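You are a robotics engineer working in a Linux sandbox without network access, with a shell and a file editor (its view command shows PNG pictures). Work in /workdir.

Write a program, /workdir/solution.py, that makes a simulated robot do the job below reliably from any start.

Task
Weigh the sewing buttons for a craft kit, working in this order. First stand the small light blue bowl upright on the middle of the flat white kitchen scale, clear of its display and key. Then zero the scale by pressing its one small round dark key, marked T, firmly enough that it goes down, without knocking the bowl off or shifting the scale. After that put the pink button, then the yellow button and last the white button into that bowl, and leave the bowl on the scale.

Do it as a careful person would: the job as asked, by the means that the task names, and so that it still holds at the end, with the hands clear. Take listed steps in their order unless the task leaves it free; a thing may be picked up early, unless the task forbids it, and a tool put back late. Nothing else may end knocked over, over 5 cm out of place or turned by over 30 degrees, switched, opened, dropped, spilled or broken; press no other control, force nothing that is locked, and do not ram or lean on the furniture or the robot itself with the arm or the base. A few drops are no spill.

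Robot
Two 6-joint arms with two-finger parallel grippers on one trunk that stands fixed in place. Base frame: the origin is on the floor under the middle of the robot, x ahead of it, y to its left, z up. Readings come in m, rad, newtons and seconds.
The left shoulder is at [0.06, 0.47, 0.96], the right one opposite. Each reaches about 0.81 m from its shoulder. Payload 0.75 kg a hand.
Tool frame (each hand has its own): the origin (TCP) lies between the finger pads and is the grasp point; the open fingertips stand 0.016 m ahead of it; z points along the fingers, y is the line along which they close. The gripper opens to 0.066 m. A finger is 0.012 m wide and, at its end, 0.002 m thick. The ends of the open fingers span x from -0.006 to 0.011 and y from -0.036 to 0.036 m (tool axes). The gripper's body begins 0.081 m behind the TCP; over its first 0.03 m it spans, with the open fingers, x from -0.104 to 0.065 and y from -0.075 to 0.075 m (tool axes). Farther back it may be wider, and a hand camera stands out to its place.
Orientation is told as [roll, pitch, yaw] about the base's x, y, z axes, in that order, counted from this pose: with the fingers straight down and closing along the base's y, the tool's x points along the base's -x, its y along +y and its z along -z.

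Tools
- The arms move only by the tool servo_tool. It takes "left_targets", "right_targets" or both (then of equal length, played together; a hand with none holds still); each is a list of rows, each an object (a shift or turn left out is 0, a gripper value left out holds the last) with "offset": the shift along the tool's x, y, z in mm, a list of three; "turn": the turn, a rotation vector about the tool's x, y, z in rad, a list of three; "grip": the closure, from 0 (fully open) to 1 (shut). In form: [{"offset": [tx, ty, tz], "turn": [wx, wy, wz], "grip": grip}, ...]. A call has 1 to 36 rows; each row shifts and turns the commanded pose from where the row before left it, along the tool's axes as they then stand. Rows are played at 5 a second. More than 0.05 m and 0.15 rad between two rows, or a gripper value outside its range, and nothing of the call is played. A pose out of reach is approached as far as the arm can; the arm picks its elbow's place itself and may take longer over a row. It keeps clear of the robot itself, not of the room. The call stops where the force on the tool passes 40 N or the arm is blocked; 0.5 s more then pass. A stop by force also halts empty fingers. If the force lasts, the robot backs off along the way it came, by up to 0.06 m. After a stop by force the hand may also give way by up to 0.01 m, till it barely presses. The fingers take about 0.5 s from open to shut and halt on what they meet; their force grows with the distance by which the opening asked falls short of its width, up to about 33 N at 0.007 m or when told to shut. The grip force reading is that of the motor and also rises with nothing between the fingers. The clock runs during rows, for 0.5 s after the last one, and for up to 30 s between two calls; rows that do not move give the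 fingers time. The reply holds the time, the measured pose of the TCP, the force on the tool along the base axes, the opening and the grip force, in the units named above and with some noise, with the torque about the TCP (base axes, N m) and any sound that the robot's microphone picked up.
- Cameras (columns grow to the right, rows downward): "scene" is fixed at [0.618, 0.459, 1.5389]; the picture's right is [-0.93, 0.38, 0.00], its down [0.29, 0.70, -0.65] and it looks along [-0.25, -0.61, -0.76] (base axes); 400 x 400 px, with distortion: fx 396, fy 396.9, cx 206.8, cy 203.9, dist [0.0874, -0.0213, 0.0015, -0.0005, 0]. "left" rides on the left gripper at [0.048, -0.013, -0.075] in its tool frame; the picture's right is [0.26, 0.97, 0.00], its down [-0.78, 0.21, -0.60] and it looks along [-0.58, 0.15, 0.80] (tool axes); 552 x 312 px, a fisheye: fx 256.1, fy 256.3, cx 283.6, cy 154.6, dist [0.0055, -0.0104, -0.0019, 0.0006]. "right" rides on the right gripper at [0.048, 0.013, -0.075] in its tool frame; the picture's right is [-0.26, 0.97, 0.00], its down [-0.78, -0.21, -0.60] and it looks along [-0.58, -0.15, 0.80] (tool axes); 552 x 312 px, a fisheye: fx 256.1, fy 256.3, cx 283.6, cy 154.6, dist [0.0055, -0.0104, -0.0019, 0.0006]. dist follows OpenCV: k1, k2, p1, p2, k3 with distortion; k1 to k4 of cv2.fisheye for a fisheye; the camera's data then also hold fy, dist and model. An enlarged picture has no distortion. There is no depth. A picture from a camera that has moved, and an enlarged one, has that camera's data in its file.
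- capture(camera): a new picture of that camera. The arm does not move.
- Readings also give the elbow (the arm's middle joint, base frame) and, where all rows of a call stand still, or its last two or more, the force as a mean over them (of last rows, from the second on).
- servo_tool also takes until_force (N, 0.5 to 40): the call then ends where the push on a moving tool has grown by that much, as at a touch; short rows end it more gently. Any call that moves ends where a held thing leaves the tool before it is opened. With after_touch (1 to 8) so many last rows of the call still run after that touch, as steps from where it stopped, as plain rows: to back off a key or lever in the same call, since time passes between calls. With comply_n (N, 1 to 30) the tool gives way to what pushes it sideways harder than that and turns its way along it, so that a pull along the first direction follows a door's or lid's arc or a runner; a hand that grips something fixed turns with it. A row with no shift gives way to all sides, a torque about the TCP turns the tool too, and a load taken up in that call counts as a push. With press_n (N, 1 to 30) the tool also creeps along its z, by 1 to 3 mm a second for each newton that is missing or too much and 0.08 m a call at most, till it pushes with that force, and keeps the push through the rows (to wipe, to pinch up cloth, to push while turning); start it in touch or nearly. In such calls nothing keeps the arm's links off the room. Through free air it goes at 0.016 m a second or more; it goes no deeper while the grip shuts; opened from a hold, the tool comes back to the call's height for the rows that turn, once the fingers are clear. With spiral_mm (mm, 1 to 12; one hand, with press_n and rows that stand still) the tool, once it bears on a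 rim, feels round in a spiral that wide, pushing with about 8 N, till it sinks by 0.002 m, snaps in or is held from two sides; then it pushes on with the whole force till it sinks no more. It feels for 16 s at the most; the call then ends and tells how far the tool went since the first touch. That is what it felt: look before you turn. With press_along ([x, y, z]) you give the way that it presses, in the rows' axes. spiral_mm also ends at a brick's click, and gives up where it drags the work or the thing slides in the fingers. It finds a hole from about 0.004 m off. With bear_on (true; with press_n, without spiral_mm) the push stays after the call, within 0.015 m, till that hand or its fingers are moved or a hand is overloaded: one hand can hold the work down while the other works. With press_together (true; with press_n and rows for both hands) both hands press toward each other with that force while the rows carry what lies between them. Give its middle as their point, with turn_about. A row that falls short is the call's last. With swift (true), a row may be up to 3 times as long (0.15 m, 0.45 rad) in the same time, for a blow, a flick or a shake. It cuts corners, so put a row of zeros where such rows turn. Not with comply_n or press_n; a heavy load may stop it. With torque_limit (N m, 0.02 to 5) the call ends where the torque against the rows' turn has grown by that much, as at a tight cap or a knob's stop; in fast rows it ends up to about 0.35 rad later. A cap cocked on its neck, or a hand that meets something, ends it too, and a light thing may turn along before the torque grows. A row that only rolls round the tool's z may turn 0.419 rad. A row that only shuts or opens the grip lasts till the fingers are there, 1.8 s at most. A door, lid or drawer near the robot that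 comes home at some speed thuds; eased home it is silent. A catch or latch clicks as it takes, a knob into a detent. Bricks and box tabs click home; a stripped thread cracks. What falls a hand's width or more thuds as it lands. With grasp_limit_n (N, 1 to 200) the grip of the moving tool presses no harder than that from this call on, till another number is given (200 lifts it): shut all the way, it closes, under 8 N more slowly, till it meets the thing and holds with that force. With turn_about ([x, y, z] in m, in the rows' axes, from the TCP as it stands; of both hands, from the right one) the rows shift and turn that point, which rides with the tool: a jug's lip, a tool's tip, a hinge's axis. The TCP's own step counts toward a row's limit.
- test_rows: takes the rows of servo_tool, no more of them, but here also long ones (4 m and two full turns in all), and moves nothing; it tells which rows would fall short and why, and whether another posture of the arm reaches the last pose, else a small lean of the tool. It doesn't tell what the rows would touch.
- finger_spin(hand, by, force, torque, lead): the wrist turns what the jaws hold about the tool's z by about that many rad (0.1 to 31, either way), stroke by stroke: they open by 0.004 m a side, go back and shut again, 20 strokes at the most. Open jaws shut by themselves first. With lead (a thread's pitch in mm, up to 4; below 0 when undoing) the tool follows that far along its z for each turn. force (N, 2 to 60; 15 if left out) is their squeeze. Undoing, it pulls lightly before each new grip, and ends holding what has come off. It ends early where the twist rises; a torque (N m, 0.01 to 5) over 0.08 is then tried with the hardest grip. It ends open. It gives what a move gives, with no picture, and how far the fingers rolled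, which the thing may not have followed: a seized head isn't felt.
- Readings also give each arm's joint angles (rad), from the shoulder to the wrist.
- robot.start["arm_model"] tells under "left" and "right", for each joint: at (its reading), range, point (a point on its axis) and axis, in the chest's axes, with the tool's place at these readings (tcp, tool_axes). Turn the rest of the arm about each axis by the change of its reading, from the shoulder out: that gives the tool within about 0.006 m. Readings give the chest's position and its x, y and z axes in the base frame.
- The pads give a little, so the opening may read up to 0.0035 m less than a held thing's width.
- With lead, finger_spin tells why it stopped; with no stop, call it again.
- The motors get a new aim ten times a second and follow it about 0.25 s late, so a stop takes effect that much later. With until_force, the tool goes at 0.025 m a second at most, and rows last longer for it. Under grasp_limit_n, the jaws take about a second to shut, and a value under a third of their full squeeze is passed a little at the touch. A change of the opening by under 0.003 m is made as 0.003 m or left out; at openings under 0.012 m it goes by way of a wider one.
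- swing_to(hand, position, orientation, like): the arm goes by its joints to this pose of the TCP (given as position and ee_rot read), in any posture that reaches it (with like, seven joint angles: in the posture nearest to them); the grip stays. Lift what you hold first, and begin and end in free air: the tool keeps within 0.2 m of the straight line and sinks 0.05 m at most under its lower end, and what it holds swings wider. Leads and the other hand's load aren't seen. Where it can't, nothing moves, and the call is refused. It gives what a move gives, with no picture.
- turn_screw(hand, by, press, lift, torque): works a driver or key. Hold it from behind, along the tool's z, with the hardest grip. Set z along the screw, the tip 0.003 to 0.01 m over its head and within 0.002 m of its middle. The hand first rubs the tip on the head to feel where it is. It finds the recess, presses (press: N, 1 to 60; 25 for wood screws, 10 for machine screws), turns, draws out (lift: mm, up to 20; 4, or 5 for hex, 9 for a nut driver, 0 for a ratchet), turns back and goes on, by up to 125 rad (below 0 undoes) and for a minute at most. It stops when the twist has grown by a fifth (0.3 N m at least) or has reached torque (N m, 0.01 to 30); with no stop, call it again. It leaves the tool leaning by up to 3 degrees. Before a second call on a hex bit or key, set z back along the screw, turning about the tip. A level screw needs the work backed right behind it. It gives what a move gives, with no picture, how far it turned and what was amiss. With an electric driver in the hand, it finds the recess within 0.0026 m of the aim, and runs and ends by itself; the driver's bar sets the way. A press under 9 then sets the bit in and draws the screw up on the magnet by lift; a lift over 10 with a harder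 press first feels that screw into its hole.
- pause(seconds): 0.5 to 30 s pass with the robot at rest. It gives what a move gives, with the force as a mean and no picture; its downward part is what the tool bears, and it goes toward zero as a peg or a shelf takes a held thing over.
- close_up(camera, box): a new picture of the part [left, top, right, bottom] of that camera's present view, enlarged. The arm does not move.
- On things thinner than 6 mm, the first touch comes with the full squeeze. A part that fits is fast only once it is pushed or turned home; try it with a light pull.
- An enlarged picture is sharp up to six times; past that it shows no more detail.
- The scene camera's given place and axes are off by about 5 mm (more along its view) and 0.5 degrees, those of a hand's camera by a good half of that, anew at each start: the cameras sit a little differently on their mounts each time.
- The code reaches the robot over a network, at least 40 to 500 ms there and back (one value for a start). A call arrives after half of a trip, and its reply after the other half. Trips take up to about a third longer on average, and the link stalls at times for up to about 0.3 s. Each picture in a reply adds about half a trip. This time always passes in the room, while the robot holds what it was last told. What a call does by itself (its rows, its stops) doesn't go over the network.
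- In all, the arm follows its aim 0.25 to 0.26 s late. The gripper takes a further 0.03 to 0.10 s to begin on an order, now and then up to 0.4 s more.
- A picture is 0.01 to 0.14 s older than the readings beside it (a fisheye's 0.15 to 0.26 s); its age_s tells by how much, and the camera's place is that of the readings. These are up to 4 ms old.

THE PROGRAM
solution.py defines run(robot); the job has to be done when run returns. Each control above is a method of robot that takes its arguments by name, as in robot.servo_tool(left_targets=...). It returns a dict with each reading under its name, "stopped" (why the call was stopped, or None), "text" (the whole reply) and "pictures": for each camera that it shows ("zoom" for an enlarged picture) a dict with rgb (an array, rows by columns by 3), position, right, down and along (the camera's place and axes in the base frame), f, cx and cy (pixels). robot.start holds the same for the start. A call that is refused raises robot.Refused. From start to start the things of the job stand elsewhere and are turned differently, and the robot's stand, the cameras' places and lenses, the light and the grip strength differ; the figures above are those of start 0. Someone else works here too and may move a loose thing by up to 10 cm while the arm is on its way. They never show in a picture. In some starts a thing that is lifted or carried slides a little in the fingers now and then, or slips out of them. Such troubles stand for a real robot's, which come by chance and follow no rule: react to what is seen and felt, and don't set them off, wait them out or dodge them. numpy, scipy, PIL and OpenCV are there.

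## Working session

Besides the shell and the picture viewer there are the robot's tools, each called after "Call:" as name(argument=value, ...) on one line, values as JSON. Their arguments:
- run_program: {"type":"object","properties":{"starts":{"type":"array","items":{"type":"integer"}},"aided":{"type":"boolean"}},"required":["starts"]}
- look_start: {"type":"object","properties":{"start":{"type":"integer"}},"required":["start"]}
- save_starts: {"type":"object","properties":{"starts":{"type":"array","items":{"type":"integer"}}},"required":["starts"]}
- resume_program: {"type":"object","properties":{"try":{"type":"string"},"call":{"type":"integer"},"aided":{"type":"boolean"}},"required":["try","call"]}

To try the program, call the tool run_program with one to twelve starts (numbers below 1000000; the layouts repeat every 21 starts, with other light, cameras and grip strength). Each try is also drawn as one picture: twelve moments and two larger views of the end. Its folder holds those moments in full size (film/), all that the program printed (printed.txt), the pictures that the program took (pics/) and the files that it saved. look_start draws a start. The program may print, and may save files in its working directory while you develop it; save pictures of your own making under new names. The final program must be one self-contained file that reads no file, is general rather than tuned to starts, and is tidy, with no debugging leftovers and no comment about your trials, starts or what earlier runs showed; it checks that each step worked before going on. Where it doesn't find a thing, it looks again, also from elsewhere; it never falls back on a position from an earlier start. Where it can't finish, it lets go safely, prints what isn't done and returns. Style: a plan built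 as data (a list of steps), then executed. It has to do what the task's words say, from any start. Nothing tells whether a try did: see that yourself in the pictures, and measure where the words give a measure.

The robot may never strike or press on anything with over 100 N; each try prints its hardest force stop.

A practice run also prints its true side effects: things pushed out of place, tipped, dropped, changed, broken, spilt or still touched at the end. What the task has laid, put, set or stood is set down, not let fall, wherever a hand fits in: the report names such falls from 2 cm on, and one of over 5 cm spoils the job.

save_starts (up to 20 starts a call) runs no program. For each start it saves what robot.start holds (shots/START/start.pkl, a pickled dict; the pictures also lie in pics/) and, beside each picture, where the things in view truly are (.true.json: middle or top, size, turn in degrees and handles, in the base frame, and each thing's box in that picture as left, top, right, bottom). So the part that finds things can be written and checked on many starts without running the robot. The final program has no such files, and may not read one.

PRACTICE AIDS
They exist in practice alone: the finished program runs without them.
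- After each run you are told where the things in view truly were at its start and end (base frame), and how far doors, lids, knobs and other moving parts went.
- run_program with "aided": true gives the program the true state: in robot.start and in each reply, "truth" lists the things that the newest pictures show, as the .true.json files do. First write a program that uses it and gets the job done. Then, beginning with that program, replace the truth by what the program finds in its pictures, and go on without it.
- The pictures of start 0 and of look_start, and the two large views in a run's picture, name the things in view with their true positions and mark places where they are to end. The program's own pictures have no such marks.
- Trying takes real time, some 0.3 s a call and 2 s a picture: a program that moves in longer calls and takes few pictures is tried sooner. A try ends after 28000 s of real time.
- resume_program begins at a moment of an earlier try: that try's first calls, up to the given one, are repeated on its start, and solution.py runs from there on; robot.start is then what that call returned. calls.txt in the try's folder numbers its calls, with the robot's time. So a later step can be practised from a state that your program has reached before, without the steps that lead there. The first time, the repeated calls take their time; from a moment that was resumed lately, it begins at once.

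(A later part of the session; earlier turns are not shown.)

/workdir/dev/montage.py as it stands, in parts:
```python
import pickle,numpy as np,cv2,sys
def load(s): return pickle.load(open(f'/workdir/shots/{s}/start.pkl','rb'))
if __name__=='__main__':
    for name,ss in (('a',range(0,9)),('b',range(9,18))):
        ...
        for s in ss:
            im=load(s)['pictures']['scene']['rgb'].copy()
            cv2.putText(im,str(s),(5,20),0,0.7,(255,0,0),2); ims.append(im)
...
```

```bash
cd /workdir; cat > dev/tab.py <<'E'
import json,pickle,numpy as np
for s in range(40):
    d=pickle.load(open(f'shots/{s}/start.pkl','rb'))
    th={}
    for c in ('scene','left','right'):
        for t in json.load(open(f'shots/{s}/pics/000_{c}.true.json'))['things']:
            th[(t['name'],tuple(t.get('centre',t.get('top'))))]=t
    print('START',s,'L',d['left_position'],d['left_ee_rot'],'R',d['right_position'],'chest',d['chest position'], 'cam',d['pictures']['scene']['position'],d['pictures']['scene']['f'],d['pictures']['scene']['rgb'].shape)
    if s<23:
      print('    ',' | '.join(f"{n.replace('kitchen ','')} {list(c)} {t.get('yaw','')} {t.get('size','') if s<3 else ''}" for (n,c),t in sorted(th.items())))
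E
python3 dev/tab.py
```

```text
START 0 L [0.2689, 0.1095, 1.0652] [0.011, 0.005, -0.002] R [0.3084, -0.7359, 1.0421] chest [0.0001, -0.0, 0.96] cam [0.618  0.459  1.5389] 396.0 (400, 400, 3)
     button [0.386, 0.139, 0.762] 178.0 [0.025, 0.024, 0.004] | button [0.436, 0.123, 0.762] 42.0 [0.025, 0.024, 0.004] | button [0.446, 0.04, 0.762] -135.0 [0.025, 0.024, 0.004] | scale [0.516, -0.049, 0.769] -45.0 [0.17, 0.22, 0.018] | scale pan [0.529, -0.037, 0.778] -45.0 [0.146, 0.14] | scale tare button [0.494, -0.149, 0.779]   | light green florist tape [0.53, 0.248, 0.766] -45.0 [0.068, 0.068, 0.012] | small bowl [0.646, -0.189, 0.783] -65.0 [0.11, 0.107, 0.046]
START 1 L [0.3135, 0.1647, 1.0893] [0.009, 0.007, -0.002] R [0.3306, -0.7115, 1.0044] chest [-0.0001, -0.0, 0.9598] cam [1.0012 0.1652 1.5655] 348.8 (400, 400, 3)
     button [0.344, 0.059, 0.762] 177.0 [0.025, 0.024, 0.004] | button [0.382, 0.119, 0.762] 20.0 [0.025, 0.024, 0.004] | button [0.407, 0.21, 0.762] -47.0 [0.025, 0.024, 0.004] | scale [0.516, 0.021, 0.769] -45.0 [0.17, 0.22, 0.018] | scale pan [0.529, 0.034, 0.778] -45.0 [0.146, 0.14] | scale tare button [0.494, -0.078, 0.779]   | light green florist tape [0.53, 0.318, 0.766] -45.0 [0.068, 0.068, 0.012] | small bowl [0.615, -0.138, 0.783] -93.0 [0.11, 0.107, 0.046]
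START 2 L [0.3729, 0.1894, 0.9928] [0.007, 0.007, -0.002] R [0.3319, -0.7123, 1.0503] chest [-0.0002, 0.0, 0.9599] cam [-0.1072  0.3146  1.7323] 438.6 (400, 400, 3)
     button [0.309, 0.11, 0.762] -140.0 [0.025, 0.024, 0.004] | button [0.34, 0.145, 0.762] 155.0 [0.025, 0.024, 0.004] | button [0.434, 0.27, 0.762] 70.0 [0.025, 0.024, 0.004] | crepe leaf [0.654, 0.23, 0.762]   | crepe leaf [0.689, 0.194, 0.762]   | crepe petal [0.718, 0.12, 0.761]   | florist wire [0.612, 0.322, 0.761]   | florist wire [0.626, 0.307, 0.761]   | florist wire [0.641, 0.292, 0.761]   | gift note [0.622, 0.41, 0.761]   | scale [0.516, 0.021, 0.769] -45.0 [0.17, 0.22, 0.018] | scale pan [0.529, 0.034, 0.778] -45.0 [0.146, 0.14] | scale tare button [0.494, -0.078, 0.779]   | light green florist tape [0.53, 0.318, 0.766] -45.0 [0.068, 0.068, 0.012] | small bowl [0.711, -0.205, 0.783] -115.0 [0.11, 0.107, 0.046]
START 3 L [0.336, 0.1116, 0.9916] [0.011, 0.007, -0.002] R [0.3249, -0.7178, 1.0067] chest [0.0, -0.0001, 0.9599] cam [0.7949 0.4336 1.6348] 375.3 (400, 400, 3)
     button [0.353, 0.042, 0.762] -94.0  | button [0.404, 0.1, 0.762] 119.0  | button [0.441, 0.281, 0.762] -152.0  | crepe leaf [0.654, 0.23, 0.762]   | crepe leaf [0.689, 0.194, 0.762]   | crepe petal [0.718, 0.12, 0.761]   | florist wire [0.612, 0.322, 0.761]   | florist wire [0.626, 0.307, 0.761]   | florist wire [0.641, 0.292, 0.761]   | scale [0.516, 0.021, 0.769] -45.0  | scale pan [0.529, 0.034, 0.778] -45.0  | scale tare button [0.494, -0.078, 0.779]   | light green florist tape [0.53, 0.318, 0.766] -45.0  | small bowl [0.642, -0.195, 0.783] -142.0 
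START 4 L [0.3244, 0.1418, 0.9924] [0.01, 0.007, -0.002] R [0.3053, -0.7401, 1.0704] chest [-0.0, -0.0001, 0.9599] cam [1.0678 0.1545 1.5014] 363.4 (400, 400, 3)
     button [0.332, 0.052, 0.762] 46.0  | button [0.351, 0.107, 0.762] -36.0  | button [0.452, 0.19, 0.762] -174.0  | crepe leaf [0.654, 0.159, 0.762]   | crepe leaf [0.689, 0.124, 0.762]   | florist wire [0.612, 0.251, 0.761]   | florist wire [0.626, 0.236, 0.761]   | florist wire [0.641, 0.221, 0.761]   | gift note [0.622, 0.339, 0.761]   | scale [0.516, -0.049, 0.769] -45.0  | scale pan [0.529, -0.037, 0.778] -45.0  | scale tare button [0.494, -0.149, 0.779]   | light green florist tape [0.53, 0.247, 0.766] -45.0  | small bowl [0.641, -0.23, 0.783] -28.0 
START 5 L [0.3352, 0.1134, 0.9917] [0.011, 0.008, 0.0] R [0.3103, -0.1711, 1.1088] chest [0.0, 0.0, 0.9601] cam [1.162  0.0706 1.4382] 442.3 (400, 400, 3)
     button [0.315, 0.089, 0.762] -40.0  | button [0.374, 0.134, 0.762] -92.0  | button [0.456, 0.23, 0.762] -123.0  | crepe leaf [0.654, 0.23, 0.762]   | crepe leaf [0.689, 0.195, 0.762]   | crepe petal [0.718, 0.12, 0.761]   | florist wire [0.611, 0.322, 0.761]   | florist wire [0.626, 0.307, 0.761]   | florist wire [0.641, 0.292, 0.761]   | scale [0.516, 0.021, 0.769] -45.0  | scale pan [0.529, 0.034, 0.778] -45.0  | scale tare button [0.494, -0.078, 0.779]   | light green florist tape [0.53, 0.318, 0.766] -45.0  | small bowl [0.673, -0.228, 0.783] -96.0 
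START 6 L [0.3283, 0.1342, 1.0542] [0.01, 0.007, 0.0] R [0.3357, -0.7086, 1.0643] chest [-0.0003, -0.0, 0.9601] cam [0.8384 0.4377 1.6236] 401.1 (400, 400, 3)
     button [0.286, 0.104, 0.762] -28.0  | button [0.483, 0.272, 0.762] -49.0  | button [0.488, 0.167, 0.762] 58.0  | crepe leaf [0.654, 0.23, 0.762]   | florist wire [0.612, 0.322, 0.761]   | florist wire [0.626, 0.307, 0.761]   | scale [0.516, 0.021, 0.769] -45.0  | scale pan [0.529, 0.034, 0.778] -45.0  | scale tare button [0.494, -0.078, 0.779]   | light green florist tape [0.53, 0.318, 0.766] -45.0  | small bowl [0.653, -0.186, 0.783] -178.0 
START 7 L [0.3295, 0.1296, 0.9924] [0.007, 0.005, 0.0] R [0.3142, -0.1641, 1.0899] chest [-0.0001, 0.0001, 0.9601] cam [ 0.8305 -0.4107  1.5306] 405.7 (400, 400, 3)
     button [0.356, 0.095, 0.762] 3.0  | button [0.409, 0.134, 0.762] -58.0  | button [0.484, 0.097, 0.762] 59.0  | crepe leaf [0.654, 0.159, 0.762]   | crepe leaf [0.689, 0.124, 0.762]   | florist wire [0.612, 0.251, 0.761]   | florist wire [0.626, 0.236, 0.761]   | florist wire [0.641, 0.221, 0.761]   | gift note [0.622, 0.339, 0.761]   | scale [0.516, -0.049, 0.769] -45.0  | scale pan [0.529, -0.037, 0.778] -45.0  | scale tare button [0.494, -0.149, 0.779]   | light green florist tape [0.53, 0.247, 0.766] -45.0  | small bowl [0.6, -0.229, 0.783] 139.0 
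START 8 L [0.3274, 0.1351, 1.0169] [0.009, 0.007, 0.0] R [0.3705, -0.1945, 1.0303] chest [0.0001, 0.0, 0.96] cam [0.8013 0.5215 1.4343] 391.3 (400, 400, 3)
     button [0.393, 0.044, 0.762] -79.0  | button [0.398, 0.093, 0.762] -12.0  | button [0.477, 0.187, 0.762] -31.0  | crepe leaf [0.654, 0.159, 0.762]   | crepe leaf [0.689, 0.124, 0.762]   | florist wire [0.612, 0.251, 0.761]   | florist wire [0.626, 0.236, 0.761]   | florist wire [0.641, 0.221, 0.761]   | gift note [0.622, 0.339, 0.761]   | scale [0.516, -0.049, 0.769] -45.0  | scale pan [0.529, -0.037, 0.778] -45.0  | scale tare button [0.494, -0.149, 0.779]   | light green florist tape [0.53, 0.247, 0.766] -45.0  | small bowl [0.654, -0.156, 0.783] -65.0 
START 9 L [0.2635, 0.1219, 1.0921] [0.01, 0.005, 0.0] R [0.3303, -0.7114, 0.9805] chest [0.0001, -0.0, 0.9601] cam [ 0.5278 -0.7552  1.7212] 536.7 (400, 400, 3)
     button [0.358, 0.132, 0.762] 170.0  | button [0.391, 0.21, 0.762] -82.0  | button [0.513, 0.192, 0.762] -156.0  | scale [0.516, 0.021, 0.769] -45.0  | scale pan [0.529, 0.034, 0.778] -45.0  | scale tare button [0.494, -0.078, 0.779]   | small bowl [0.67, -0.21, 0.783] 96.0 
START 10 L [0.3438, 0.0852, 1.0357] [0.007, 0.009, -0.002] R [0.3051, -0.7374, 1.0094] chest [-0.0002, 0.0002, 0.96] cam [1.084  0.1873 1.4223] 377.9 (400, 400, 3)
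     button [0.328, 0.096, 0.762] 78.0  | button [0.385, 0.117, 0.762] 35.0  | button [0.484, 0.141, 0.762] -159.0  | crepe leaf [0.654, 0.159, 0.762]   | crepe leaf [0.689, 0.124, 0.762]   | florist wire [0.612, 0.251, 0.761]   | florist wire [0.626, 0.236, 0.761]   | florist wire [0.641, 0.221, 0.761]   | scale [0.516, -0.049, 0.769] -45.0  | scale pan [0.529, -0.037, 0.778] -45.0  | scale tare button [0.494, -0.149, 0.779]   | light green florist tape [0.53, 0.247, 0.766] -45.0  | small bowl [0.687, -0.231, 0.783] -85.0 
START 11 L [0.3402, 0.0989, 0.9909] [0.012, 0.009, 0.0] R [0.2993, -0.7431, 1.0118] chest [-0.0002, -0.0, 0.9599] cam [0.7045 0.2475 1.7403] 354.2 (400, 400, 3)
     button [0.334, 0.101, 0.762] -43.0  | button [0.343, 0.006, 0.762] -71.0  | button [0.45, 0.194, 0.762] -36.0  | crepe leaf [0.654, 0.159, 0.762]   | crepe leaf [0.689, 0.124, 0.762]   | crepe petal [0.718, 0.049, 0.761]   | florist wire [0.612, 0.251, 0.761]   | florist wire [0.626, 0.236, 0.761]   | florist wire [0.641, 0.221, 0.761]   | gift note [0.622, 0.339, 0.761]   | scale [0.516, -0.049, 0.769] -45.0  | scale pan [0.529, -0.037, 0.778] -45.0  | scale tare button [0.494, -0.149, 0.779]   | light green florist tape [0.53, 0.247, 0.766] -45.0  | small bowl [0.691, -0.243, 0.783] -139.0 
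START 12 L [0.3263, 0.1371, 1.0258] [0.009, 0.007, -0.002] R [0.3293, -0.1299, 1.0136] chest [0.0001, 0.0, 0.96] cam [0.7734 0.1849 1.5941] 449.7 (400, 400, 3)
     button [0.369, 0.214, 0.762] 97.0  | button [0.413, 0.185, 0.762] 78.0  | button [0.52, 0.194, 0.762] -67.0  | crepe leaf [0.675, 0.0, 0.762]   | crepe leaf [0.675, 0.05, 0.762]   | crepe petal [0.604, -0.138, 0.761]   | crepe petal [0.617, -0.268, 0.761]   | crepe petal [0.628, -0.208, 0.762]   | crepe petal [0.642, -0.073, 0.761]   | scale [0.43, 0.0, 0.769] -90.0  | scale pan [0.448, 0.0, 0.778] -90.0  | scale tare button [0.344, -0.055, 0.779]   | light green florist tape [0.65, 0.2, 0.766] -90.0  | small bowl [0.484, -0.177, 0.783] -58.0 
START 13 L [0.2806, 0.074, 1.0475] [0.012, 0.006, -0.002] R [0.3026, -0.185, 1.0981] chest [0.0, -0.0, 0.96] cam [0.629  0.588  1.4404] 363.3 (400, 400, 3)
     button [0.322, 0.009, 0.762] -174.0  | button [0.378, 0.146, 0.762] 32.0  | button [0.453, 0.094, 0.762] 7.0  | scale [0.516, -0.049, 0.769] -45.0  | scale pan [0.529, -0.037, 0.778] -45.0  | scale tare button [0.494, -0.149, 0.779]   | light green florist tape [0.53, 0.247, 0.766] -45.0  | small bowl [0.704, -0.178, 0.783] -122.0 
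START 14 L [0.3434, 0.087, 1.0218] [0.01, 0.007, -0.002] R [0.3073, -0.1765, 1.0726] chest [-0.0, -0.0001, 0.9599] cam [ 1.0113 -0.235   1.5222] 403.9 (400, 400, 3)
     button [0.32, 0.029, 0.762] 133.0  | button [0.42, 0.18, 0.762] 144.0  | button [0.443, 0.083, 0.762] -30.0  | crepe leaf [0.654, 0.159, 0.762]   | crepe leaf [0.689, 0.124, 0.762]   | florist wire [0.612, 0.251, 0.761]   | florist wire [0.626, 0.236, 0.761]   | florist wire [0.641, 0.221, 0.761]   | scale [0.516, -0.049, 0.769] -45.0  | scale pan [0.529, -0.037, 0.778] -45.0  | scale tare button [0.494, -0.149, 0.779]   | light green florist tape [0.53, 0.247, 0.766] -45.0  | small bowl [0.619, -0.26, 0.783] -98.0 
START 15 L [0.3409, 0.0961, 1.0378] [0.011, 0.007, 0.0] R [0.3021, -0.7396, 1.006] chest [-0.0001, -0.0001, 0.9599] cam [ 0.5122 -0.7444  1.7368] 479.9 (400, 400, 3)
     button [0.319, 0.03, 0.762] -114.0  | button [0.361, 0.091, 0.762] -161.0  | button [0.431, 0.157, 0.762] 42.0  | crepe leaf [0.654, 0.159, 0.762]   | crepe leaf [0.689, 0.124, 0.762]   | florist wire [0.612, 0.251, 0.761]   | florist wire [0.626, 0.236, 0.761]   | florist wire [0.641, 0.221, 0.761]   | scale [0.516, -0.049, 0.769] -45.0  | scale pan [0.529, -0.037, 0.778] -45.0  | scale tare button [0.494, -0.149, 0.779]   | light green florist tape [0.53, 0.247, 0.766] -45.0  | small bowl [0.706, -0.209, 0.783] 32.0 
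START 16 L [0.3365, 0.1106, 1.0198] [0.009, 0.007, 0.0] R [0.33, -0.7137, 1.0192] chest [0.0001, -0.0, 0.9601] cam [0.9758 0.2336 1.5926] 372.2 (400, 400, 3)
     button [0.349, 0.066, 0.762] 113.0  | button [0.393, 0.132, 0.762] -101.0  | button [0.501, 0.217, 0.762] -37.0  | crepe leaf [0.654, 0.23, 0.762]   | crepe leaf [0.689, 0.195, 0.762]   | florist wire [0.611, 0.322, 0.761]   | florist wire [0.626, 0.307, 0.761]   | florist wire [0.641, 0.292, 0.761]   | scale [0.516, 0.021, 0.769] -45.0  | scale pan [0.529, 0.034, 0.778] -45.0  | scale tare button [0.494, -0.078, 0.779]   | light green florist tape [0.53, 0.318, 0.766] -45.0  | small bowl [0.611, -0.162, 0.783] -74.0 
START 17 L [0.3362, 0.1122, 1.0463] [0.012, 0.007, -0.002] R [0.3022, -0.1854, 1.0996] chest [0.0, -0.0, 0.9599] cam [0.6087 0.6549 1.3716] 370.3 (400, 400, 3)
     button [0.364, -0.036, 0.762] 178.0  | button [0.412, 0.088, 0.762] 156.0  | button [0.431, 0.129, 0.762] 104.0  | crepe leaf [0.654, 0.159, 0.762]   | florist wire [0.612, 0.251, 0.761]   | florist wire [0.626, 0.236, 0.761]   | florist wire [0.641, 0.221, 0.761]   | scale [0.516, -0.049, 0.769] -45.0  | scale pan [0.529, -0.037, 0.778] -45.0  | scale tare button [0.494, -0.149, 0.779]   | light green florist tape [0.53, 0.247, 0.766] -45.0  | small bowl [0.711, -0.191, 0.783] -20.0 
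START 18 L [0.3362, 0.1108, 1.0395] [0.009, 0.009, -0.002] R [0.3038, -0.74, 1.0438] chest [0.0001, -0.0, 0.9599] cam [-0.1146 -0.9372  1.9803] 539.8 (400, 400, 3)
     button [0.309, 0.03, 0.762] 115.0  | button [0.421, 0.132, 0.762] 102.0  | button [0.448, 0.063, 0.762] 172.0  | crepe leaf [0.654, 0.159, 0.762]   | florist wire [0.612, 0.251, 0.761]   | florist wire [0.626, 0.236, 0.761]   | florist wire [0.641, 0.221, 0.761]   | scale [0.516, -0.049, 0.769] -45.0  | scale pan [0.529, -0.037, 0.778] -45.0  | scale tare button [0.494, -0.149, 0.779]   | light green florist tape [0.53, 0.247, 0.766] -45.0  | small bowl [0.706, -0.18, 0.783] 172.0 
START 19 L [0.3682, 0.198, 0.9932] [0.007, 0.007, 0.0] R [0.3294, -0.7136, 1.0094] chest [0.0001, -0.0001, 0.96] cam [-0.0698 -0.2625  1.8674] 515.6 (400, 400, 3)
     button [0.296, 0.132, 0.762] 135.0  | button [0.423, 0.092, 0.762] -56.0  | button [0.503, 0.183, 0.762] 173.0  | crepe leaf [0.654, 0.23, 0.762]   | crepe leaf [0.689, 0.195, 0.762]   | crepe petal [0.718, 0.12, 0.761]   | florist wire [0.611, 0.322, 0.761]   | florist wire [0.626, 0.307, 0.761]   | florist wire [0.641, 0.292, 0.761]   | gift note [0.622, 0.41, 0.761]   | scale [0.516, 0.021, 0.769] -45.0  | scale pan [0.529, 0.034, 0.778] -45.0  | scale tare button [0.494, -0.078, 0.779]   | light green florist tape [0.53, 0.318, 0.766] -45.0  | small bowl [0.694, -0.16, 0.783] -154.0 
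START 20 L [0.282, 0.0675, 1.0479] [0.01, 0.006, -0.002] R [0.287, -0.7545, 1.0524] chest [0.0001, 0.0, 0.96] cam [0.9851 0.2528 1.4326] 373.9 (400, 400, 3)
     button [0.33, 0.006, 0.762] -117.0  | button [0.383, 0.135, 0.762] -1.0  | button [0.453, 0.089, 0.762] 85.0  | scale [0.516, -0.049, 0.769] -45.0  | scale pan [0.529, -0.037, 0.778] -45.0  | scale tare button [0.494, -0.149, 0.779]   | light green florist tape [0.53, 0.247, 0.766] -45.0  | small bowl [0.677, -0.29, 0.783] -30.0 
START 21 L [0.3334, 0.119, 0.9916] [0.01, 0.007, -0.002] R [0.3085, -0.7364, 1.0658] chest [-0.0001, -0.0, 0.96] cam [ 0.1462 -0.7905  1.7243] 539.8 (400, 400, 3)
     button [0.386, 0.139, 0.762] 178.0  | button [0.436, 0.122, 0.762] 42.0  | button [0.446, 0.04, 0.762] -135.0  | crepe leaf [0.654, 0.159, 0.762]   | crepe leaf [0.689, 0.124, 0.762]   | florist wire [0.612, 0.251, 0.761]   | florist wire [0.626, 0.236, 0.761]   | florist wire [0.641, 0.221, 0.761]   | gift note [0.622, 0.339, 0.761]   | scale [0.516, -0.049, 0.769] -45.0  | scale pan [0.529, -0.037, 0.778] -45.0  | scale tare button [0.494, -0.149, 0.779]   | light green florist tape [0.53, 0.247, 0.766] -45.0  | small bowl [0.646, -0.189, 0.783] -65.0 
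START 22 L [0.3092, 0.1732, 1.0874] [0.007, 0.006, 0.0] R [0.3301, -0.7109, 0.9776] chest [0.0, -0.0001, 0.96] cam [ 0.1687 -0.8089  1.6877] 536.2 (400, 400, 3)
     button [0.344, 0.059, 0.762] 177.0  | button [0.382, 0.119, 0.762] 20.0  | button [0.407, 0.21, 0.762] -47.0  | scale [0.516, 0.021, 0.769] -45.0  | scale pan [0.529, 0.034, 0.778] -45.0  | scale tare button [0.494, -0.078, 0.779]   | light green florist tape [0.53, 0.318, 0.766] -45.0  | small bowl [0.615, -0.138, 0.783] -93.0 
START 23 L [0.3193, 0.1531, 1.0366] [0.009, 0.005, -0.002] R [0.3315, -0.7119, 1.0386] chest [0.0002, -0.0001, 0.9598] cam [ 0.4762 -0.4909  1.8922] 472.1 (400, 400, 3)
START 24 L [0.3294, 0.1302, 1.0254] [0.012, 0.007, -0.002] R [0.3264, -0.7193, 1.0596] chest [-0.0001, 0.0, 0.9599] cam [1.1358 0.2122 1.4624] 333.6 (400, 400, 3)
START 25 L [0.3411, 0.0959, 1.0177] [0.011, 0.009, 0.0] R [0.3507, -0.2275, 1.0214] chest [-0.0, 0.0003, 0.9601] cam [ 1.0236 -0.0554  1.5344] 437.7 (400, 400, 3)
START 26 L [0.3802, 0.174, 0.9924] [0.007, 0.009, -0.002] R [0.3227, -0.7209, 1.0136] chest [-0.0001, -0.0001, 0.9599] cam [ 0.2561 -0.8586  1.6667] 455.4 (400, 400, 3)
START 27 L [0.3692, 0.1966, 1.0272] [0.009, 0.009, -0.002] R [0.335, -0.708, 1.0297] chest [0.0002, -0.0001, 0.9599] cam [ 0.7222 -0.7404  1.6806] 539.8 (400, 400, 3)
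START 28 L [0.2824, 0.0671, 1.057] [0.012, 0.005, 0.0] R [0.3041, -0.7413, 1.061] chest [0.0001, -0.0001, 0.9602] cam [0.6526 0.2955 1.7077] 404.1 (400, 400, 3)
START 29 L [0.3311, 0.1247, 0.9924] [0.009, 0.007, -0.002] R [0.3154, -0.7307, 1.0662] chest [-0.0001, 0.0001, 0.9596] cam [ 0.7779 -1.0436  1.8909] 539.8 (400, 400, 3)
START 30 L [0.3652, 0.2041, 1.0189] [0.009, 0.009, 0.0] R [0.3302, -0.7114, 0.9804] chest [-0.0001, 0.0, 0.9599] cam [ 0.5008 -1.2843  1.6688] 539.8 (400, 400, 3)
START 31 L [0.3446, 0.0818, 0.9911] [0.011, 0.009, -0.002] R [0.3821, -0.2289, 1.0189] chest [0.0001, 0.0001, 0.9598] cam [0.4889 0.6108 1.5054] 476.5 (400, 400, 3)
START 32 L [0.2688, 0.11, 1.0657] [0.01, 0.007, 0.0] R [0.301, -0.7447, 1.0753] chest [0.0001, 0.0, 0.96] cam [0.9914 0.2478 1.5344] 356.7 (400, 400, 3)
START 33 L [0.3763, 0.1822, 1.0159] [0.009, 0.009, -0.002] R [0.3243, -0.1414, 0.9918] chest [-0.0001, 0.0, 0.9601] cam [ 0.7239 -0.3718  1.5542] 412.5 (400, 400, 3)
START 34 L [0.3294, 0.131, 1.0556] [0.009, 0.007, -0.002] R [0.3056, -0.7381, 1.0287] chest [0.0, 0.0, 0.9601] cam [ 0.0193 -0.162   1.866 ] 506.1 (400, 400, 3)
START 35 L [0.279, 0.0801, 1.0731] [0.012, 0.007, -0.002] R [0.3153, -0.1621, 1.0804] chest [-0.0, -0.0001, 0.9601] cam [1.053  0.0641 1.494 ] 438.2 (400, 400, 3)
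START 36 L [0.3357, 0.1137, 1.0435] [0.011, 0.009, 0.0] R [0.3555, -0.2204, 1.0482] chest [0.0, 0.0, 0.9602] cam [ 0.7657 -0.546   1.5861] 450.8 (400, 400, 3)
START 37 L [0.3144, 0.1634, 1.0798] [0.009, 0.007, 0.0] R [0.3288, -0.7126, 0.9805] chest [-0.0001, 0.0001, 0.9599] cam [0.5618 0.5692 1.5421] 434.3 (400, 400, 3)
START 38 L [0.3451, 0.0798, 0.9911] [0.014, 0.007, -0.002] R [0.2995, -0.7448, 1.0578] chest [-0.0, -0.0, 0.9602] cam [ 0.1542 -0.8019  1.7252] 493.3 (400, 400, 3)
START 39 L [0.3363, 0.1097, 0.9918] [0.01, 0.009, -0.001] R [0.3034, -0.7396, 1.019] chest [-0.0, 0.0001, 0.9599] cam [0.8969 0.3649 1.4767] 359.2 (400, 400, 3)
```

```bash
cd /workdir; cat > dev/base.py <<'E'
import numpy as np, pickle, time
from scipy.spatial.transform import Rotation as Rot
R0=np.diag([-1.,1.,-1.])
SH={'left':np.array([0.06,0.47,0.96]),'right':np.array([0.06,-0.47,0.96])}
def rpy2R(r): return Rot.from_euler('xyz',r).as_matrix()@R0
def R2rpy(R): return Rot.from_matrix(R@R0).as_euler('xyz')
def ori(head,tilt,spin=0.):
    return Rot.from_euler('z',head).as_matrix()@Rot.from_euler('y',-tilt).as_matrix()@Rot.from_euler('z',spin).as_matrix()@R0
def head(h,p): return np.arctan2(p[1]-SH[h][1],p[0]-SH[h][0])
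def pose(r,h): return np.array(r[h+'_position']),rpy2R(r[h+'_ee_rot'])
def rows(p0,Ra,p1,Rb,step=0.03,turn=0.12,grip=None):
    w=Rot.from_matrix(Ra.T@Rb).as_rotvec()
    n=int(max(1,np.ceil(np.linalg.norm(p1-p0)/step),np.ceil(np.linalg.norm(w)/turn)))
    out=[];R=Ra
    for i in range(n):
        r={'offset':[float(v) for v in R.T@(p1-p0)/n*1000],'turn':[float(v) for v in w/n]}
        if grip is not None: r['grip']=grip
        out.append(r); R=R@Rot.from_rotvec(w/n).as_matrix()
    return out
LOG=[]
def log(tag,r):
    LOG.append((tag,r)); return r
def dump(): pickle.dump(LOG,open('log.pkl','wb'))
def thing(r,name): return [t for t in r['truth'] if t['name']==name]
E
cat dev/base.py > solution.py; cat >> solution.py <<'E'
def run(robot):
    r=log('start',robot.start)
    print(type(r['truth']), r['truth'])
    def show(tag,r,h): 
        print(tag,r['time_s'],r[h+'_position'],r[h+'_ee_rot'],r[h+'_force'],r[h+'_width'],r['stopped'],list(r['pictures']))
    for i in range(3):
        r=log('zero',robot.servo_tool(left_targets=[{}])); show('zero',r,'left')
    print(r['text'])
    print(r.keys())
    for i in range(3):
        r=log('dn',robot.servo_tool(left_targets=[{'offset':[0,0,10]}])); show('dn',r,'left')
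    for i in range(3):
        r=log('up',robot.servo_tool(left_targets=[{'offset':[0,0,-10]}])); show('up',r,'left')
    r=log('cu',robot.close_up(camera='scene',box=[60,170,270,380])); print(r['text'],{k:(v if k!='rgb' else v.shape) for k,v in r['pictures']['zoom'].items()})
    r=log('cu',robot.close_up(camera='scene',box=[140,190,210,260])); print({k:(v if k!='rgb' else v.shape) for k,v in r['pictures']['zoom'].items()})
    r=log('p',robot.pause(seconds=0.5)); show('pause',r,'left')
    h='left'
    for z in (0.95,0.88,0.83,0.80):
        p1=np.array([0.436,0.123,z]); R1=ori(head(h,p1),0)
        r=log('mv',robot.servo_tool(left_targets=rows(*pose(r,h),p1,R1))); show('mv',r,h); print('   want',p1,R2rpy(R1))
        log('cap',robot.capture(camera='left'))
    r=log('cu',robot.close_up(camera='left',box=[200,30,370,200])); print(r['text'],{k:(v if k!='rgb' else v.shape) for k,v in r['pictures']['zoom'].items()})
    for g in (0.5,1.0):
        r=log('grip',robot.servo_tool(left_targets=[{'grip':g},{}])); show('grip',r,h); print(r['left_gripper_force'])
        log('cap',robot.capture(camera='left'))
    dump()
E
```

```text
(no output)
```

Call:
run_program(starts=[0], aided=true)

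```text
start 0: the program ran to its end; ended at 19 s after 25 calls; force stops 0; side effects: none; picture: runs/003_start0/film.png
truly, at the start (base frame, m): small bowl middle [0.646, -0.189, 0.783], turned -65.0 degrees; kitchen scale pan top [0.529, -0.037, 0.778], turned -45.0 degrees; kitchen scale tare button middle [0.494, -0.149, 0.779], slid to -0.0 (shut 0.0, open 0.002); button middle [0.436, 0.123, 0.762], turned 42.0 degrees; button middle [0.386, 0.139, 0.762], turned 178.0 degrees; button middle [0.446, 0.04, 0.762], turned -135.0 degrees; kitchen scale middle [0.516, -0.049, 0.769], turned -45.0 degrees; light green florist tape middle [0.53, 0.248, 0.766], turned -45.0 degrees
truly, at the end (base frame, m): small bowl middle [0.646, -0.189, 0.783], turned -65.0 degrees; kitchen scale pan top [0.529, -0.037, 0.778], turned -45.0 degrees; kitchen scale tare button middle [0.494, -0.149, 0.779], slid to -0.0 (shut 0.0, open 0.002); button middle [0.436, 0.123, 0.762], turned 42.0 degrees; button middle [0.386, 0.139, 0.762], turned 178.0 degrees; button middle [0.446, 0.04, 0.762], turned -135.0 degrees; light green florist tape middle [0.53, 0.248, 0.766], turned -45.0 degrees; kitchen scale middle [0.516, -0.049, 0.769], turned -45.0 degrees; florist wire middle [0.612, 0.251, 0.761]; crepe leaf middle [0.654, 0.159, 0.762], its own corners [[0.63, 0.121, 0.763], [0.686, 0.17, 0.764], [0.667, 0.191, 0.763], [0.614, 0.14, 0.763]], 100% lying open; florist wire middle [0.626, 0.236, 0.761]; florist wire middle [0.641, 0.222, 0.761]; crepe leaf middle [0.689, 0.124, 0.762], its own corners [[0.669, 0.084, 0.763], [0.721, 0.137, 0.764], [0.7, 0.156, 0.763], [0.651, 0.101, 0.763]], 100% lying open; gift note middle [0.622, 0.34, 0.761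], its own corners [[0.61, 0.288, 0.76], [0.673, 0.352, 0.76], [0.634, 0.391, 0.76], [0.571, 0.327, 0.76]], 100% lying open; crepe petal middle [0.718, 0.049, 0.761], its own corners [[0.709, 0.022, 0.762], [0.742, 0.046, 0.762], [0.72, 0.073, 0.762], [0.69, 0.046, 0.761]], 100% lying open; crepe petal middle [0.737, -0.024, 0.761], its own corners [[0.745, -0.051, 0.762], [0.759, -0.013, 0.762], [0.725, -0.003, 0.762], [0.715, -0.042, 0.762]], 100% lying open
truly, parts that move: kitchen scale tare button slides from 0 (shut) to 2 (open) mm: -0 at the start, -0 to -0 on the way, -0 at the end
ght_position', 'right_ee_rot', 'right_force', 'right_mean force', 'right_torque', 'right_width', 'right_gripper_force', 'right_joint angles', 'right_elbow', "left joints allow a turn about the tool's z of", 'chest position', 'chest axes', 'truth', 'pictures'])
dn 3.4 [0.2695, 0.1089, 1.0575] [0.011, 0.003, -0.002] [4.2, -7.5, 5.7] 0.066 None []
dn 4.3 [0.2692, 0.1092, 1.0454] [0.014, 0.005, -0.002] [5.6, -8.9, 5.9] 0.066 None []
dn 5.2 [0.2693, 0.1088, 1.0354] [0.012, 0.006, -0.002] [4.6, -9.1, 5.8] 0.066 None []
up 6.1 [0.2686, 0.1097, 1.0406] [0.018, 0.009, -0.002] [-3.2, 6.1, -7.3] 0.066 None []
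up 6.9 [0.2685, 0.1101, 1.0507] [0.018, 0.009, -0.002] [-4.4, 6.7, -8.2] 0.066 None []
up 7.8 [0.2686, 0.1102, 1.0613] [0.016, 0.007, -0.002] [-4.4, 7.1, -8.0] 0.066 None []
1.92 times; it has an f, cx and cy of its own {'position': array([0.618 , 0.459 , 1.5389]), 'right': array([-0.9261,  0.3772,  0.    ]), 'down': array([ 0.2851,  0.7001, -0.6546]), 'along': array([-0.2469, -0.6063, -0.756 ]), 'f': 761.2, 'cx': 278.7, 'cy': 66.6, 'age_s': 0.115, 'rgb': (400, 400, 3)}
{'position': array([0.618 , 0.459 , 1.5389]), 'right': array([-0.9261,  0.3772,  0.    ]), 'down': array([ 0.2851,  0.7001, -0.6546]), 'along': array([-0.2469, -0.6063, -0.756 ]), 'f': 2268.4, 'cx': 381.7, 'cy': 79.8, 'age_s': 0.091, 'rgb': (400, 400, 3)}
pause 9.4 [0.2687, 0.11, 1.0623] [0.014, 0.007, -0.002] [-4.0, 6.4, -6.1] 0.066 None []
mv 11.5 [0.433, 0.1233, 0.9551] [-0.005, 0.002, -0.738] [-14.6, 13.8, -2.7] 0.066 None []
   want [0.436 0.123 0.95 ] [ 0.        0.       -0.745309]
mv 13.0 [0.4395, 0.1183, 0.8856] [-0.005, -0.016, -0.747] [1.8, -3.2, 5.9] 0.066 None []
   want [0.436 0.123 0.88 ] [ 0.        0.       -0.745309]
mv 14.2 [0.4365, 0.1229, 0.8305] [0.002, -0.003, -0.749] [2.9, -1.9, 4.5] 0.066 None []
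   want [0.436 0.123 0.83 ] [ 0.        0.       -0.745309]
mv 15.5 [0.4357, 0.1239, 0.7992] [0.002, 0.005, -0.749] [1.5, -1.5, 5.7] 0.066 None []
   want [0.436 0.123 0.8  ] [ 0.        0.       -0.745309]
2.87 times; it has an f, cx and cy of its own {'position': array([0.3923, 0.1471, 0.8738]), 'right': array([0.4713, 0.882 , 0.002 ]), 'down': array([ 0.7088, -0.38  ,  0.5942]), 'along': array([ 0.5248, -0.2787, -0.8043]), 'f': 734.0, 'cx': 270.8, 'cy': 410.0, 'age_s': 0.258, 'rgb': (552, 552, 3)}
grip 17.3 [0.4359, 0.1238, 0.7984] [-0.002, 0.003, -0.749] [1.8, -3.2, 4.9] 0.033 None []
0.1
grip 18.8 [0.436, 0.1243, 0.798] [0.0, 0.005, -0.751] [-1.8, 2.3, 3.0] 0.0 None []
25.7
```

```bash
cd /workdir; ls runs/003_start0 runs/003_start0/*/; cat runs/003_start0/calls.txt | cut -c1-150 | head -8; sed -n 2,32p runs/003_start0/printed.txt | cut -c1-400
```

```text
runs/003_start0:
calls.txt
film
film.png
log.pkl
pics
printed.txt
solution.py

runs/003_start0/film/:
00_0s.png
01_0s.png
02_5s.png
03_5s.png
04_5s.png
05_12s.png
06_12s.png
07_17s.png
08_17s.png
09_17s.png
10_19s.png
11_19s.png

runs/003_start0/pics/:
000_left.json
000_left.png
000_right.json
000_right.png
000_scene.json
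000_scene.png
011_zoom.json
011_zoom.png
012_zoom.json
012_zoom.png
016_left.json
016_left.png
018_left.json
018_left.png
020_left.json
020_left.png
022_left.json
022_left.png
023_zoom.json
023_zoom.png
026_left.json
026_left.png
028_left.json
028_left.png
1 0.8 s servo_tool
2 1.7 s servo_tool
3 2.5 s servo_tool
4 3.4 s servo_tool
5 4.3 s servo_tool
6 5.2 s servo_tool
7 6.1 s servo_tool
8 6.9 s servo_tool
zero 0.8 [0.2692, 0.1095, 1.0653] [0.012, 0.003, -0.002] [-2.4, 6.3, -3.2] 0.066 None []
zero 1.7 [0.2692, 0.1094, 1.0653] [0.012, 0.003, -0.002] [-3.2, 4.7, -3.6] 0.066 None []
zero 2.5 [0.2692, 0.1094, 1.0654] [0.012, 0.003, -0.002] [-3.6, 4.6, -3.9] 0.066 None []
time_s: 2.5
left_position: [0.2692, 0.1094, 1.0654]
left_ee_rot: [0.012, 0.003, -0.002]
left_force: [-3.6, 4.6, -3.9]
left_mean force: [-2.01, 4.62, -3.55]
left_torque: [-0.31, -0.03, -0.03]
left_width: 0.066
left_gripper_force: 0.0
left_joint angles: [1.045, 0.208, 0.0, 1.283, -0.002, 1.662, 1.044]
left_elbow: [0.1201, 0.3661, 1.2408]
right_position: [0.308, -0.736, 1.0419]
right_ee_rot: [0.026, 0.023, 0.0]
right_force: [2.5, -4.3, 2.6]
right_mean force: [2.38, -3.02, 2.66]
right_torque: [0.19, 0.17, 0.0]
right_width: 0.066
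right_gripper_force: 0.0
right_joint angles: [-0.82, 0.038, 0.0, 1.585, 0.0, 1.553, -0.82]
right_elbow: [0.1089, -0.5217, 1.2568]
left joints allow a turn about the tool's z of: [4.014, -1.92]
chest position: [0.0001, -0.0, 0.96]
chest axes: [[1.0, 0.0, 0.0], [0.0, 1.0, 0.0], [0.0, 0.0, 1.0]]
dict_keys(['stopped', 'text', 'time_s', 'left_position', 'left_ee_rot', 'left_force', 'left_mean force', 'left_torque', 'left_width', 'left_gripper_force', 'left_joint angles', 'left_elbow', 'right_position', 'right_ee_rot', 'right_force', 'right_mean force', 'right_torque', 'right_width', 'right_gripper_force', 'right_joint angles', 'right_elbow', "left joints allow a turn about the tool's z of",
dn 3.4 [0.2695, 0.1089, 1.0575] [0.011, 0.003, -0.002] [4.2, -7.5, 5.7] 0.066 None []
dn 4.3 [0.2692, 0.1092, 1.0454] [0.014, 0.005, -0.002] [5.6, -8.9, 5.9] 0.066 None []
dn 5.2 [0.2693, 0.1088, 1.0354] [0.012, 0.006, -0.002] [4.6, -9.1, 5.8] 0.066 None []
up 6.1 [0.2686, 0.1097, 1.0406] [0.018, 0.009, -0.002] [-3.2, 6.1, -7.3] 0.066 None []
up 6.9 [0.2685, 0.1101, 1.0507] [0.018, 0.009, -0.002] [-4.4, 6.7, -8.2] 0.066 None []
```

View /workdir/runs/003_start0/film.png

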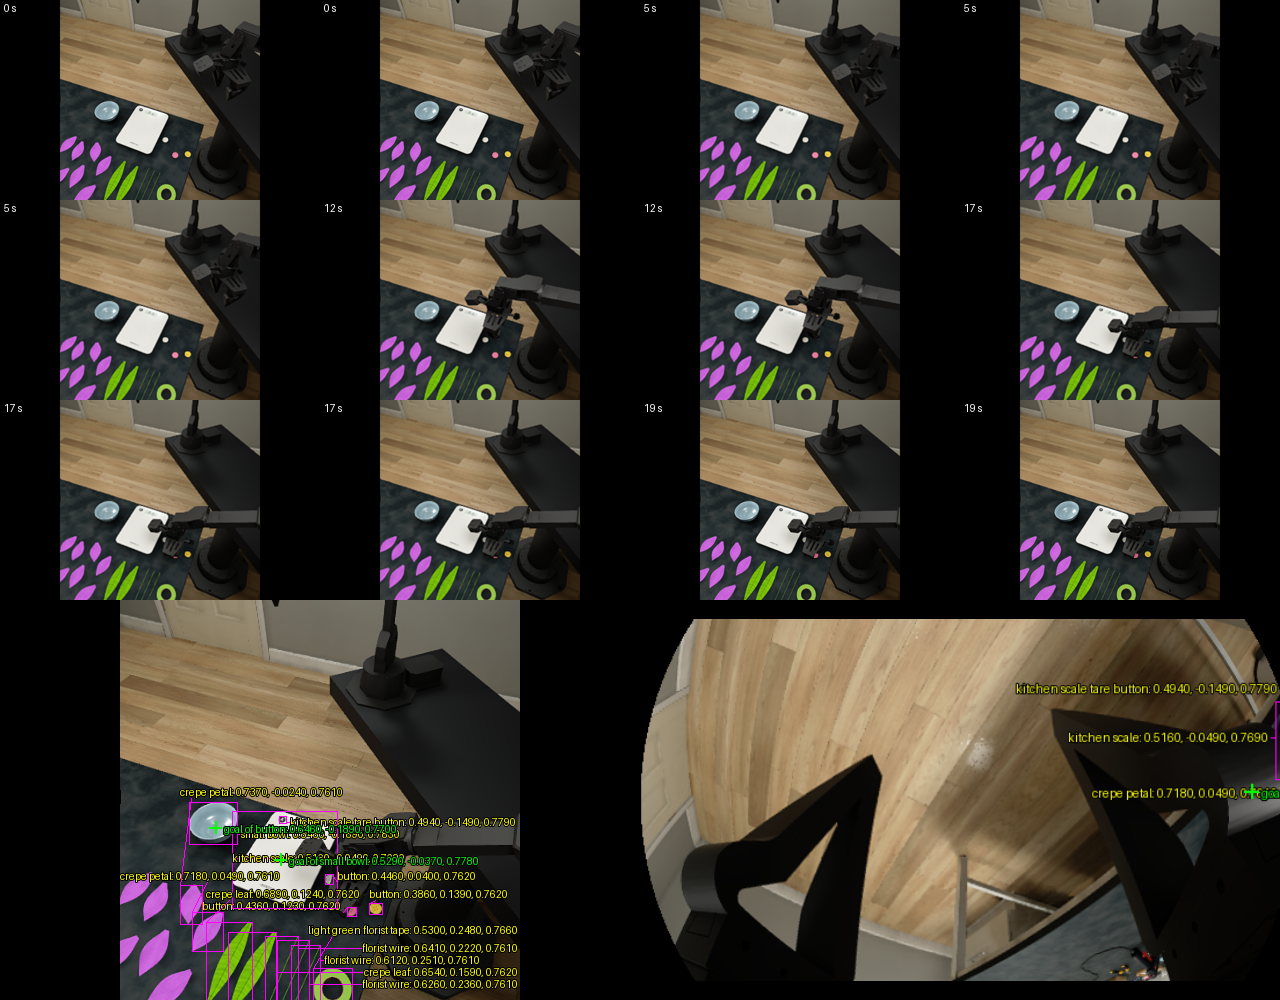

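```bash
cd /workdir; cat > dev/mont.py <<'E'
import sys,cv2,numpy as np
def mont(ims,cols,out,scale=1.0,labels=None):
    if scale!=1: ims=[cv2.resize(i,None,fx=scale,fy=scale,interpolation=cv2.INTER_AREA if scale<1 else cv2.INTER_CUBIC) for i in ims]
    H=max(i.shape[0] for i in ims); W=max(i.shape[1] for i in ims)
    rows=(len(ims)+cols-1)//cols
    M=np.zeros((rows*H,cols*W,3),np.uint8)
    for k,i in enumerate(ims):
        y,x=k//cols*H,k%cols*W
        M[y:y+i.shape[0],x:x+i.shape[1]]=i
        if labels: cv2.putText(M,str(labels[k]),(x+4,y+16),0,0.5,(0,0,255),1,cv2.LINE_AA)
    cv2.imwrite(out,M)
if __name__=='__main__':
    cols=int(sys.argv[1]); sc=float(sys.argv[2]); fs=sys.argv[3:]
    mont([cv2.imread(f) for f in fs],cols,'/workdir/dev/m.png',sc,[f.split('/')[-1][:-4] for f in fs])
E
cd runs/003_start0/pics; python3 /workdir/dev/mont.py 2 1 016_left.png 018_left.png 020_left.png 022_left.png 026_left.png 028_left.png; cp /workdir/dev/m.png /workdir/dev/m1.png; python3 /workdir/dev/mont.py 3 1 011_zoom.png 012_zoom.png 023_zoom.png
```

```text
(no output)
```

View /workdir/dev/m1.png

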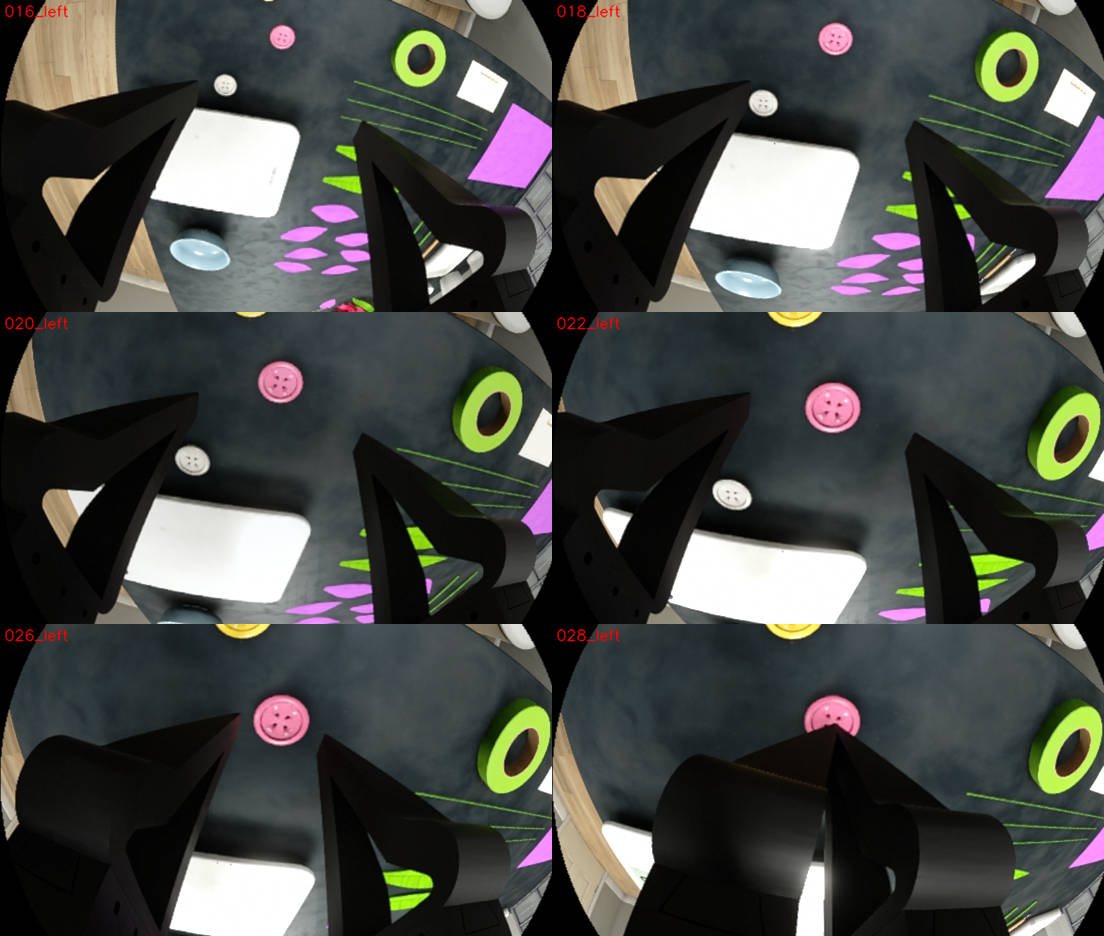

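View /workdir/dev/m.png

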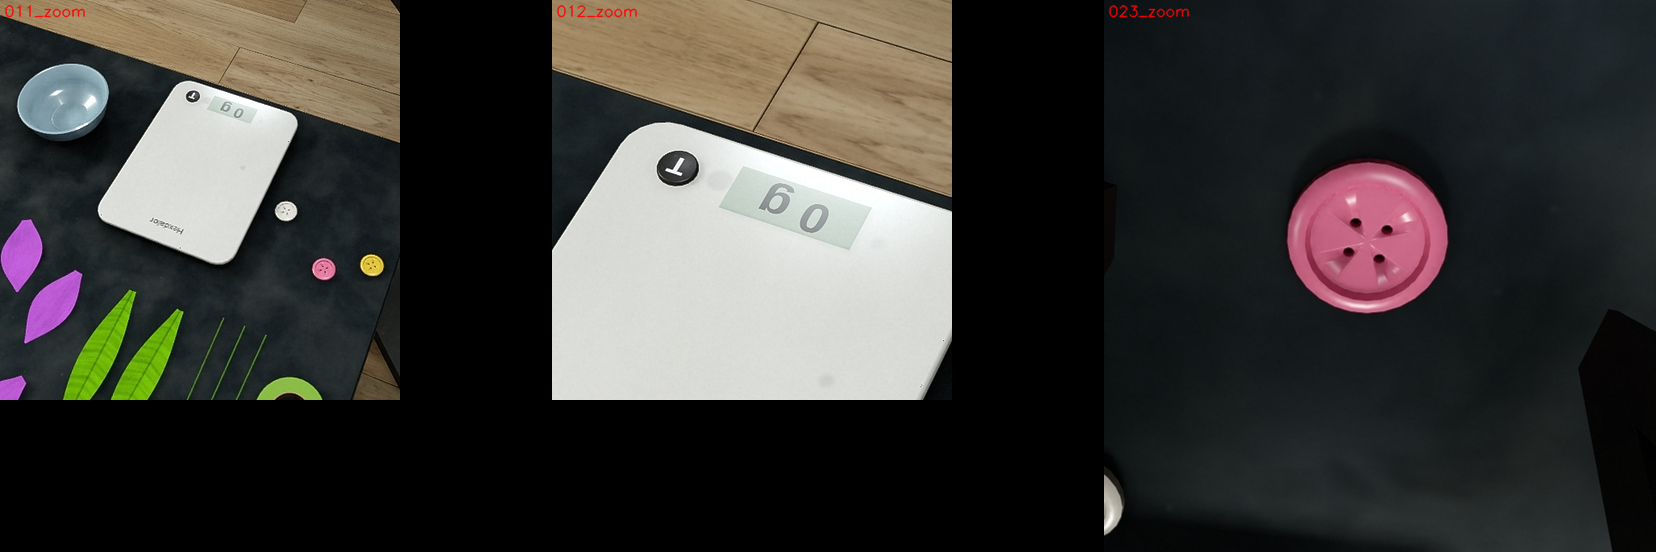

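```bash
cd /workdir; cat dev/base.py > solution.py; cat >> solution.py <<'E'
def run(robot):
    r=log('start',robot.start)
    T=r['truth']
    pan=np.array(thing(r,'kitchen scale pan')[0]['top']); key=np.array(thing(r,'kitchen scale tare button')[0]['centre']); bowl=np.array(thing(r,'small bowl')[0]['centre'])
    bs=[np.array(t['centre']) for t in thing(r,'button')]
    def go(h,p,tilt,spin=0,cap=True):
        nonlocal r
        p=np.array(p);R1=ori(head(h,p),np.radians(tilt),np.radians(spin))
        rs=rows(*pose(r,h),p,R1)+[{}]
        r=robot.servo_tool(**{h+'_targets':rs})
        print(h,np.round(p,3),tilt,spin,'err',np.round((pose(r,h)[0]-p)*1000,1),np.round(np.degrees(Rot.from_matrix(pose(r,h)[1]@R1.T).as_rotvec()),1),r[h+'_force'],r['stopped'],r[h+'_joint angles'])
        if cap: log(h,robot.capture(camera=h))
    def at(p,z): return np.array([p[0],p[1],z])
    home={h:pose(r,h)[0] for h in SH}
    go('right',[0.33,-0.55,1.05],0,cap=False)
    h='left'
    go(h,[0.42,0.10,0.98],0)
    go(h,[0.45,0.05,0.90],0)
    go(h,at(bs[0],0.90),0); go(h,at(bs[0],0.82),0); go(h,at(bs[0],0.82),25); go(h,at(bs[0],0.85),0,35); go(h,at(bs[0],0.85),0,-35)
    go(h,at(bs[1],0.84),0); go(h,at(bs[2],0.84),0)
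    go(h,at(pan,0.90),32); go(h,at(pan,0.84),32)
    go(h,[0.35,0.3,1.0],0,cap=False)
    h='right'
    go(h,[0.45,-0.2,0.98],0)
    go(h,at(key,0.90),10); go(h,at(key,0.83),10)
    u=bowl-SH[h];u[2]=0;u/=np.linalg.norm(u)
    go(h,at(bowl-0.05*u,0.92),25); go(h,at(bowl-0.05*u,0.85),25)
    go(h,at(pan,0.92),28); go(h,at(pan,0.84),28)
    for g in (0.0,1.0):
        r=robot.servo_tool(right_targets=[{'grip':g},{}])
        from_cam=robot.start['pictures']['scene']; d=pose(r,h)[0]-from_cam['position']
        uv=np.array([d@from_cam['right'],d@from_cam['down']])/(d@from_cam['along'])*from_cam['f']+[from_cam['cx'],from_cam['cy']]
        log('fing',robot.close_up(camera='scene',box=[int(uv[0]-35),int(uv[1]-45),int(uv[0]+35),int(uv[1]+25)]))
    log(h,robot.capture(camera=h))
    dump()
E
```

```text
(no output)
```

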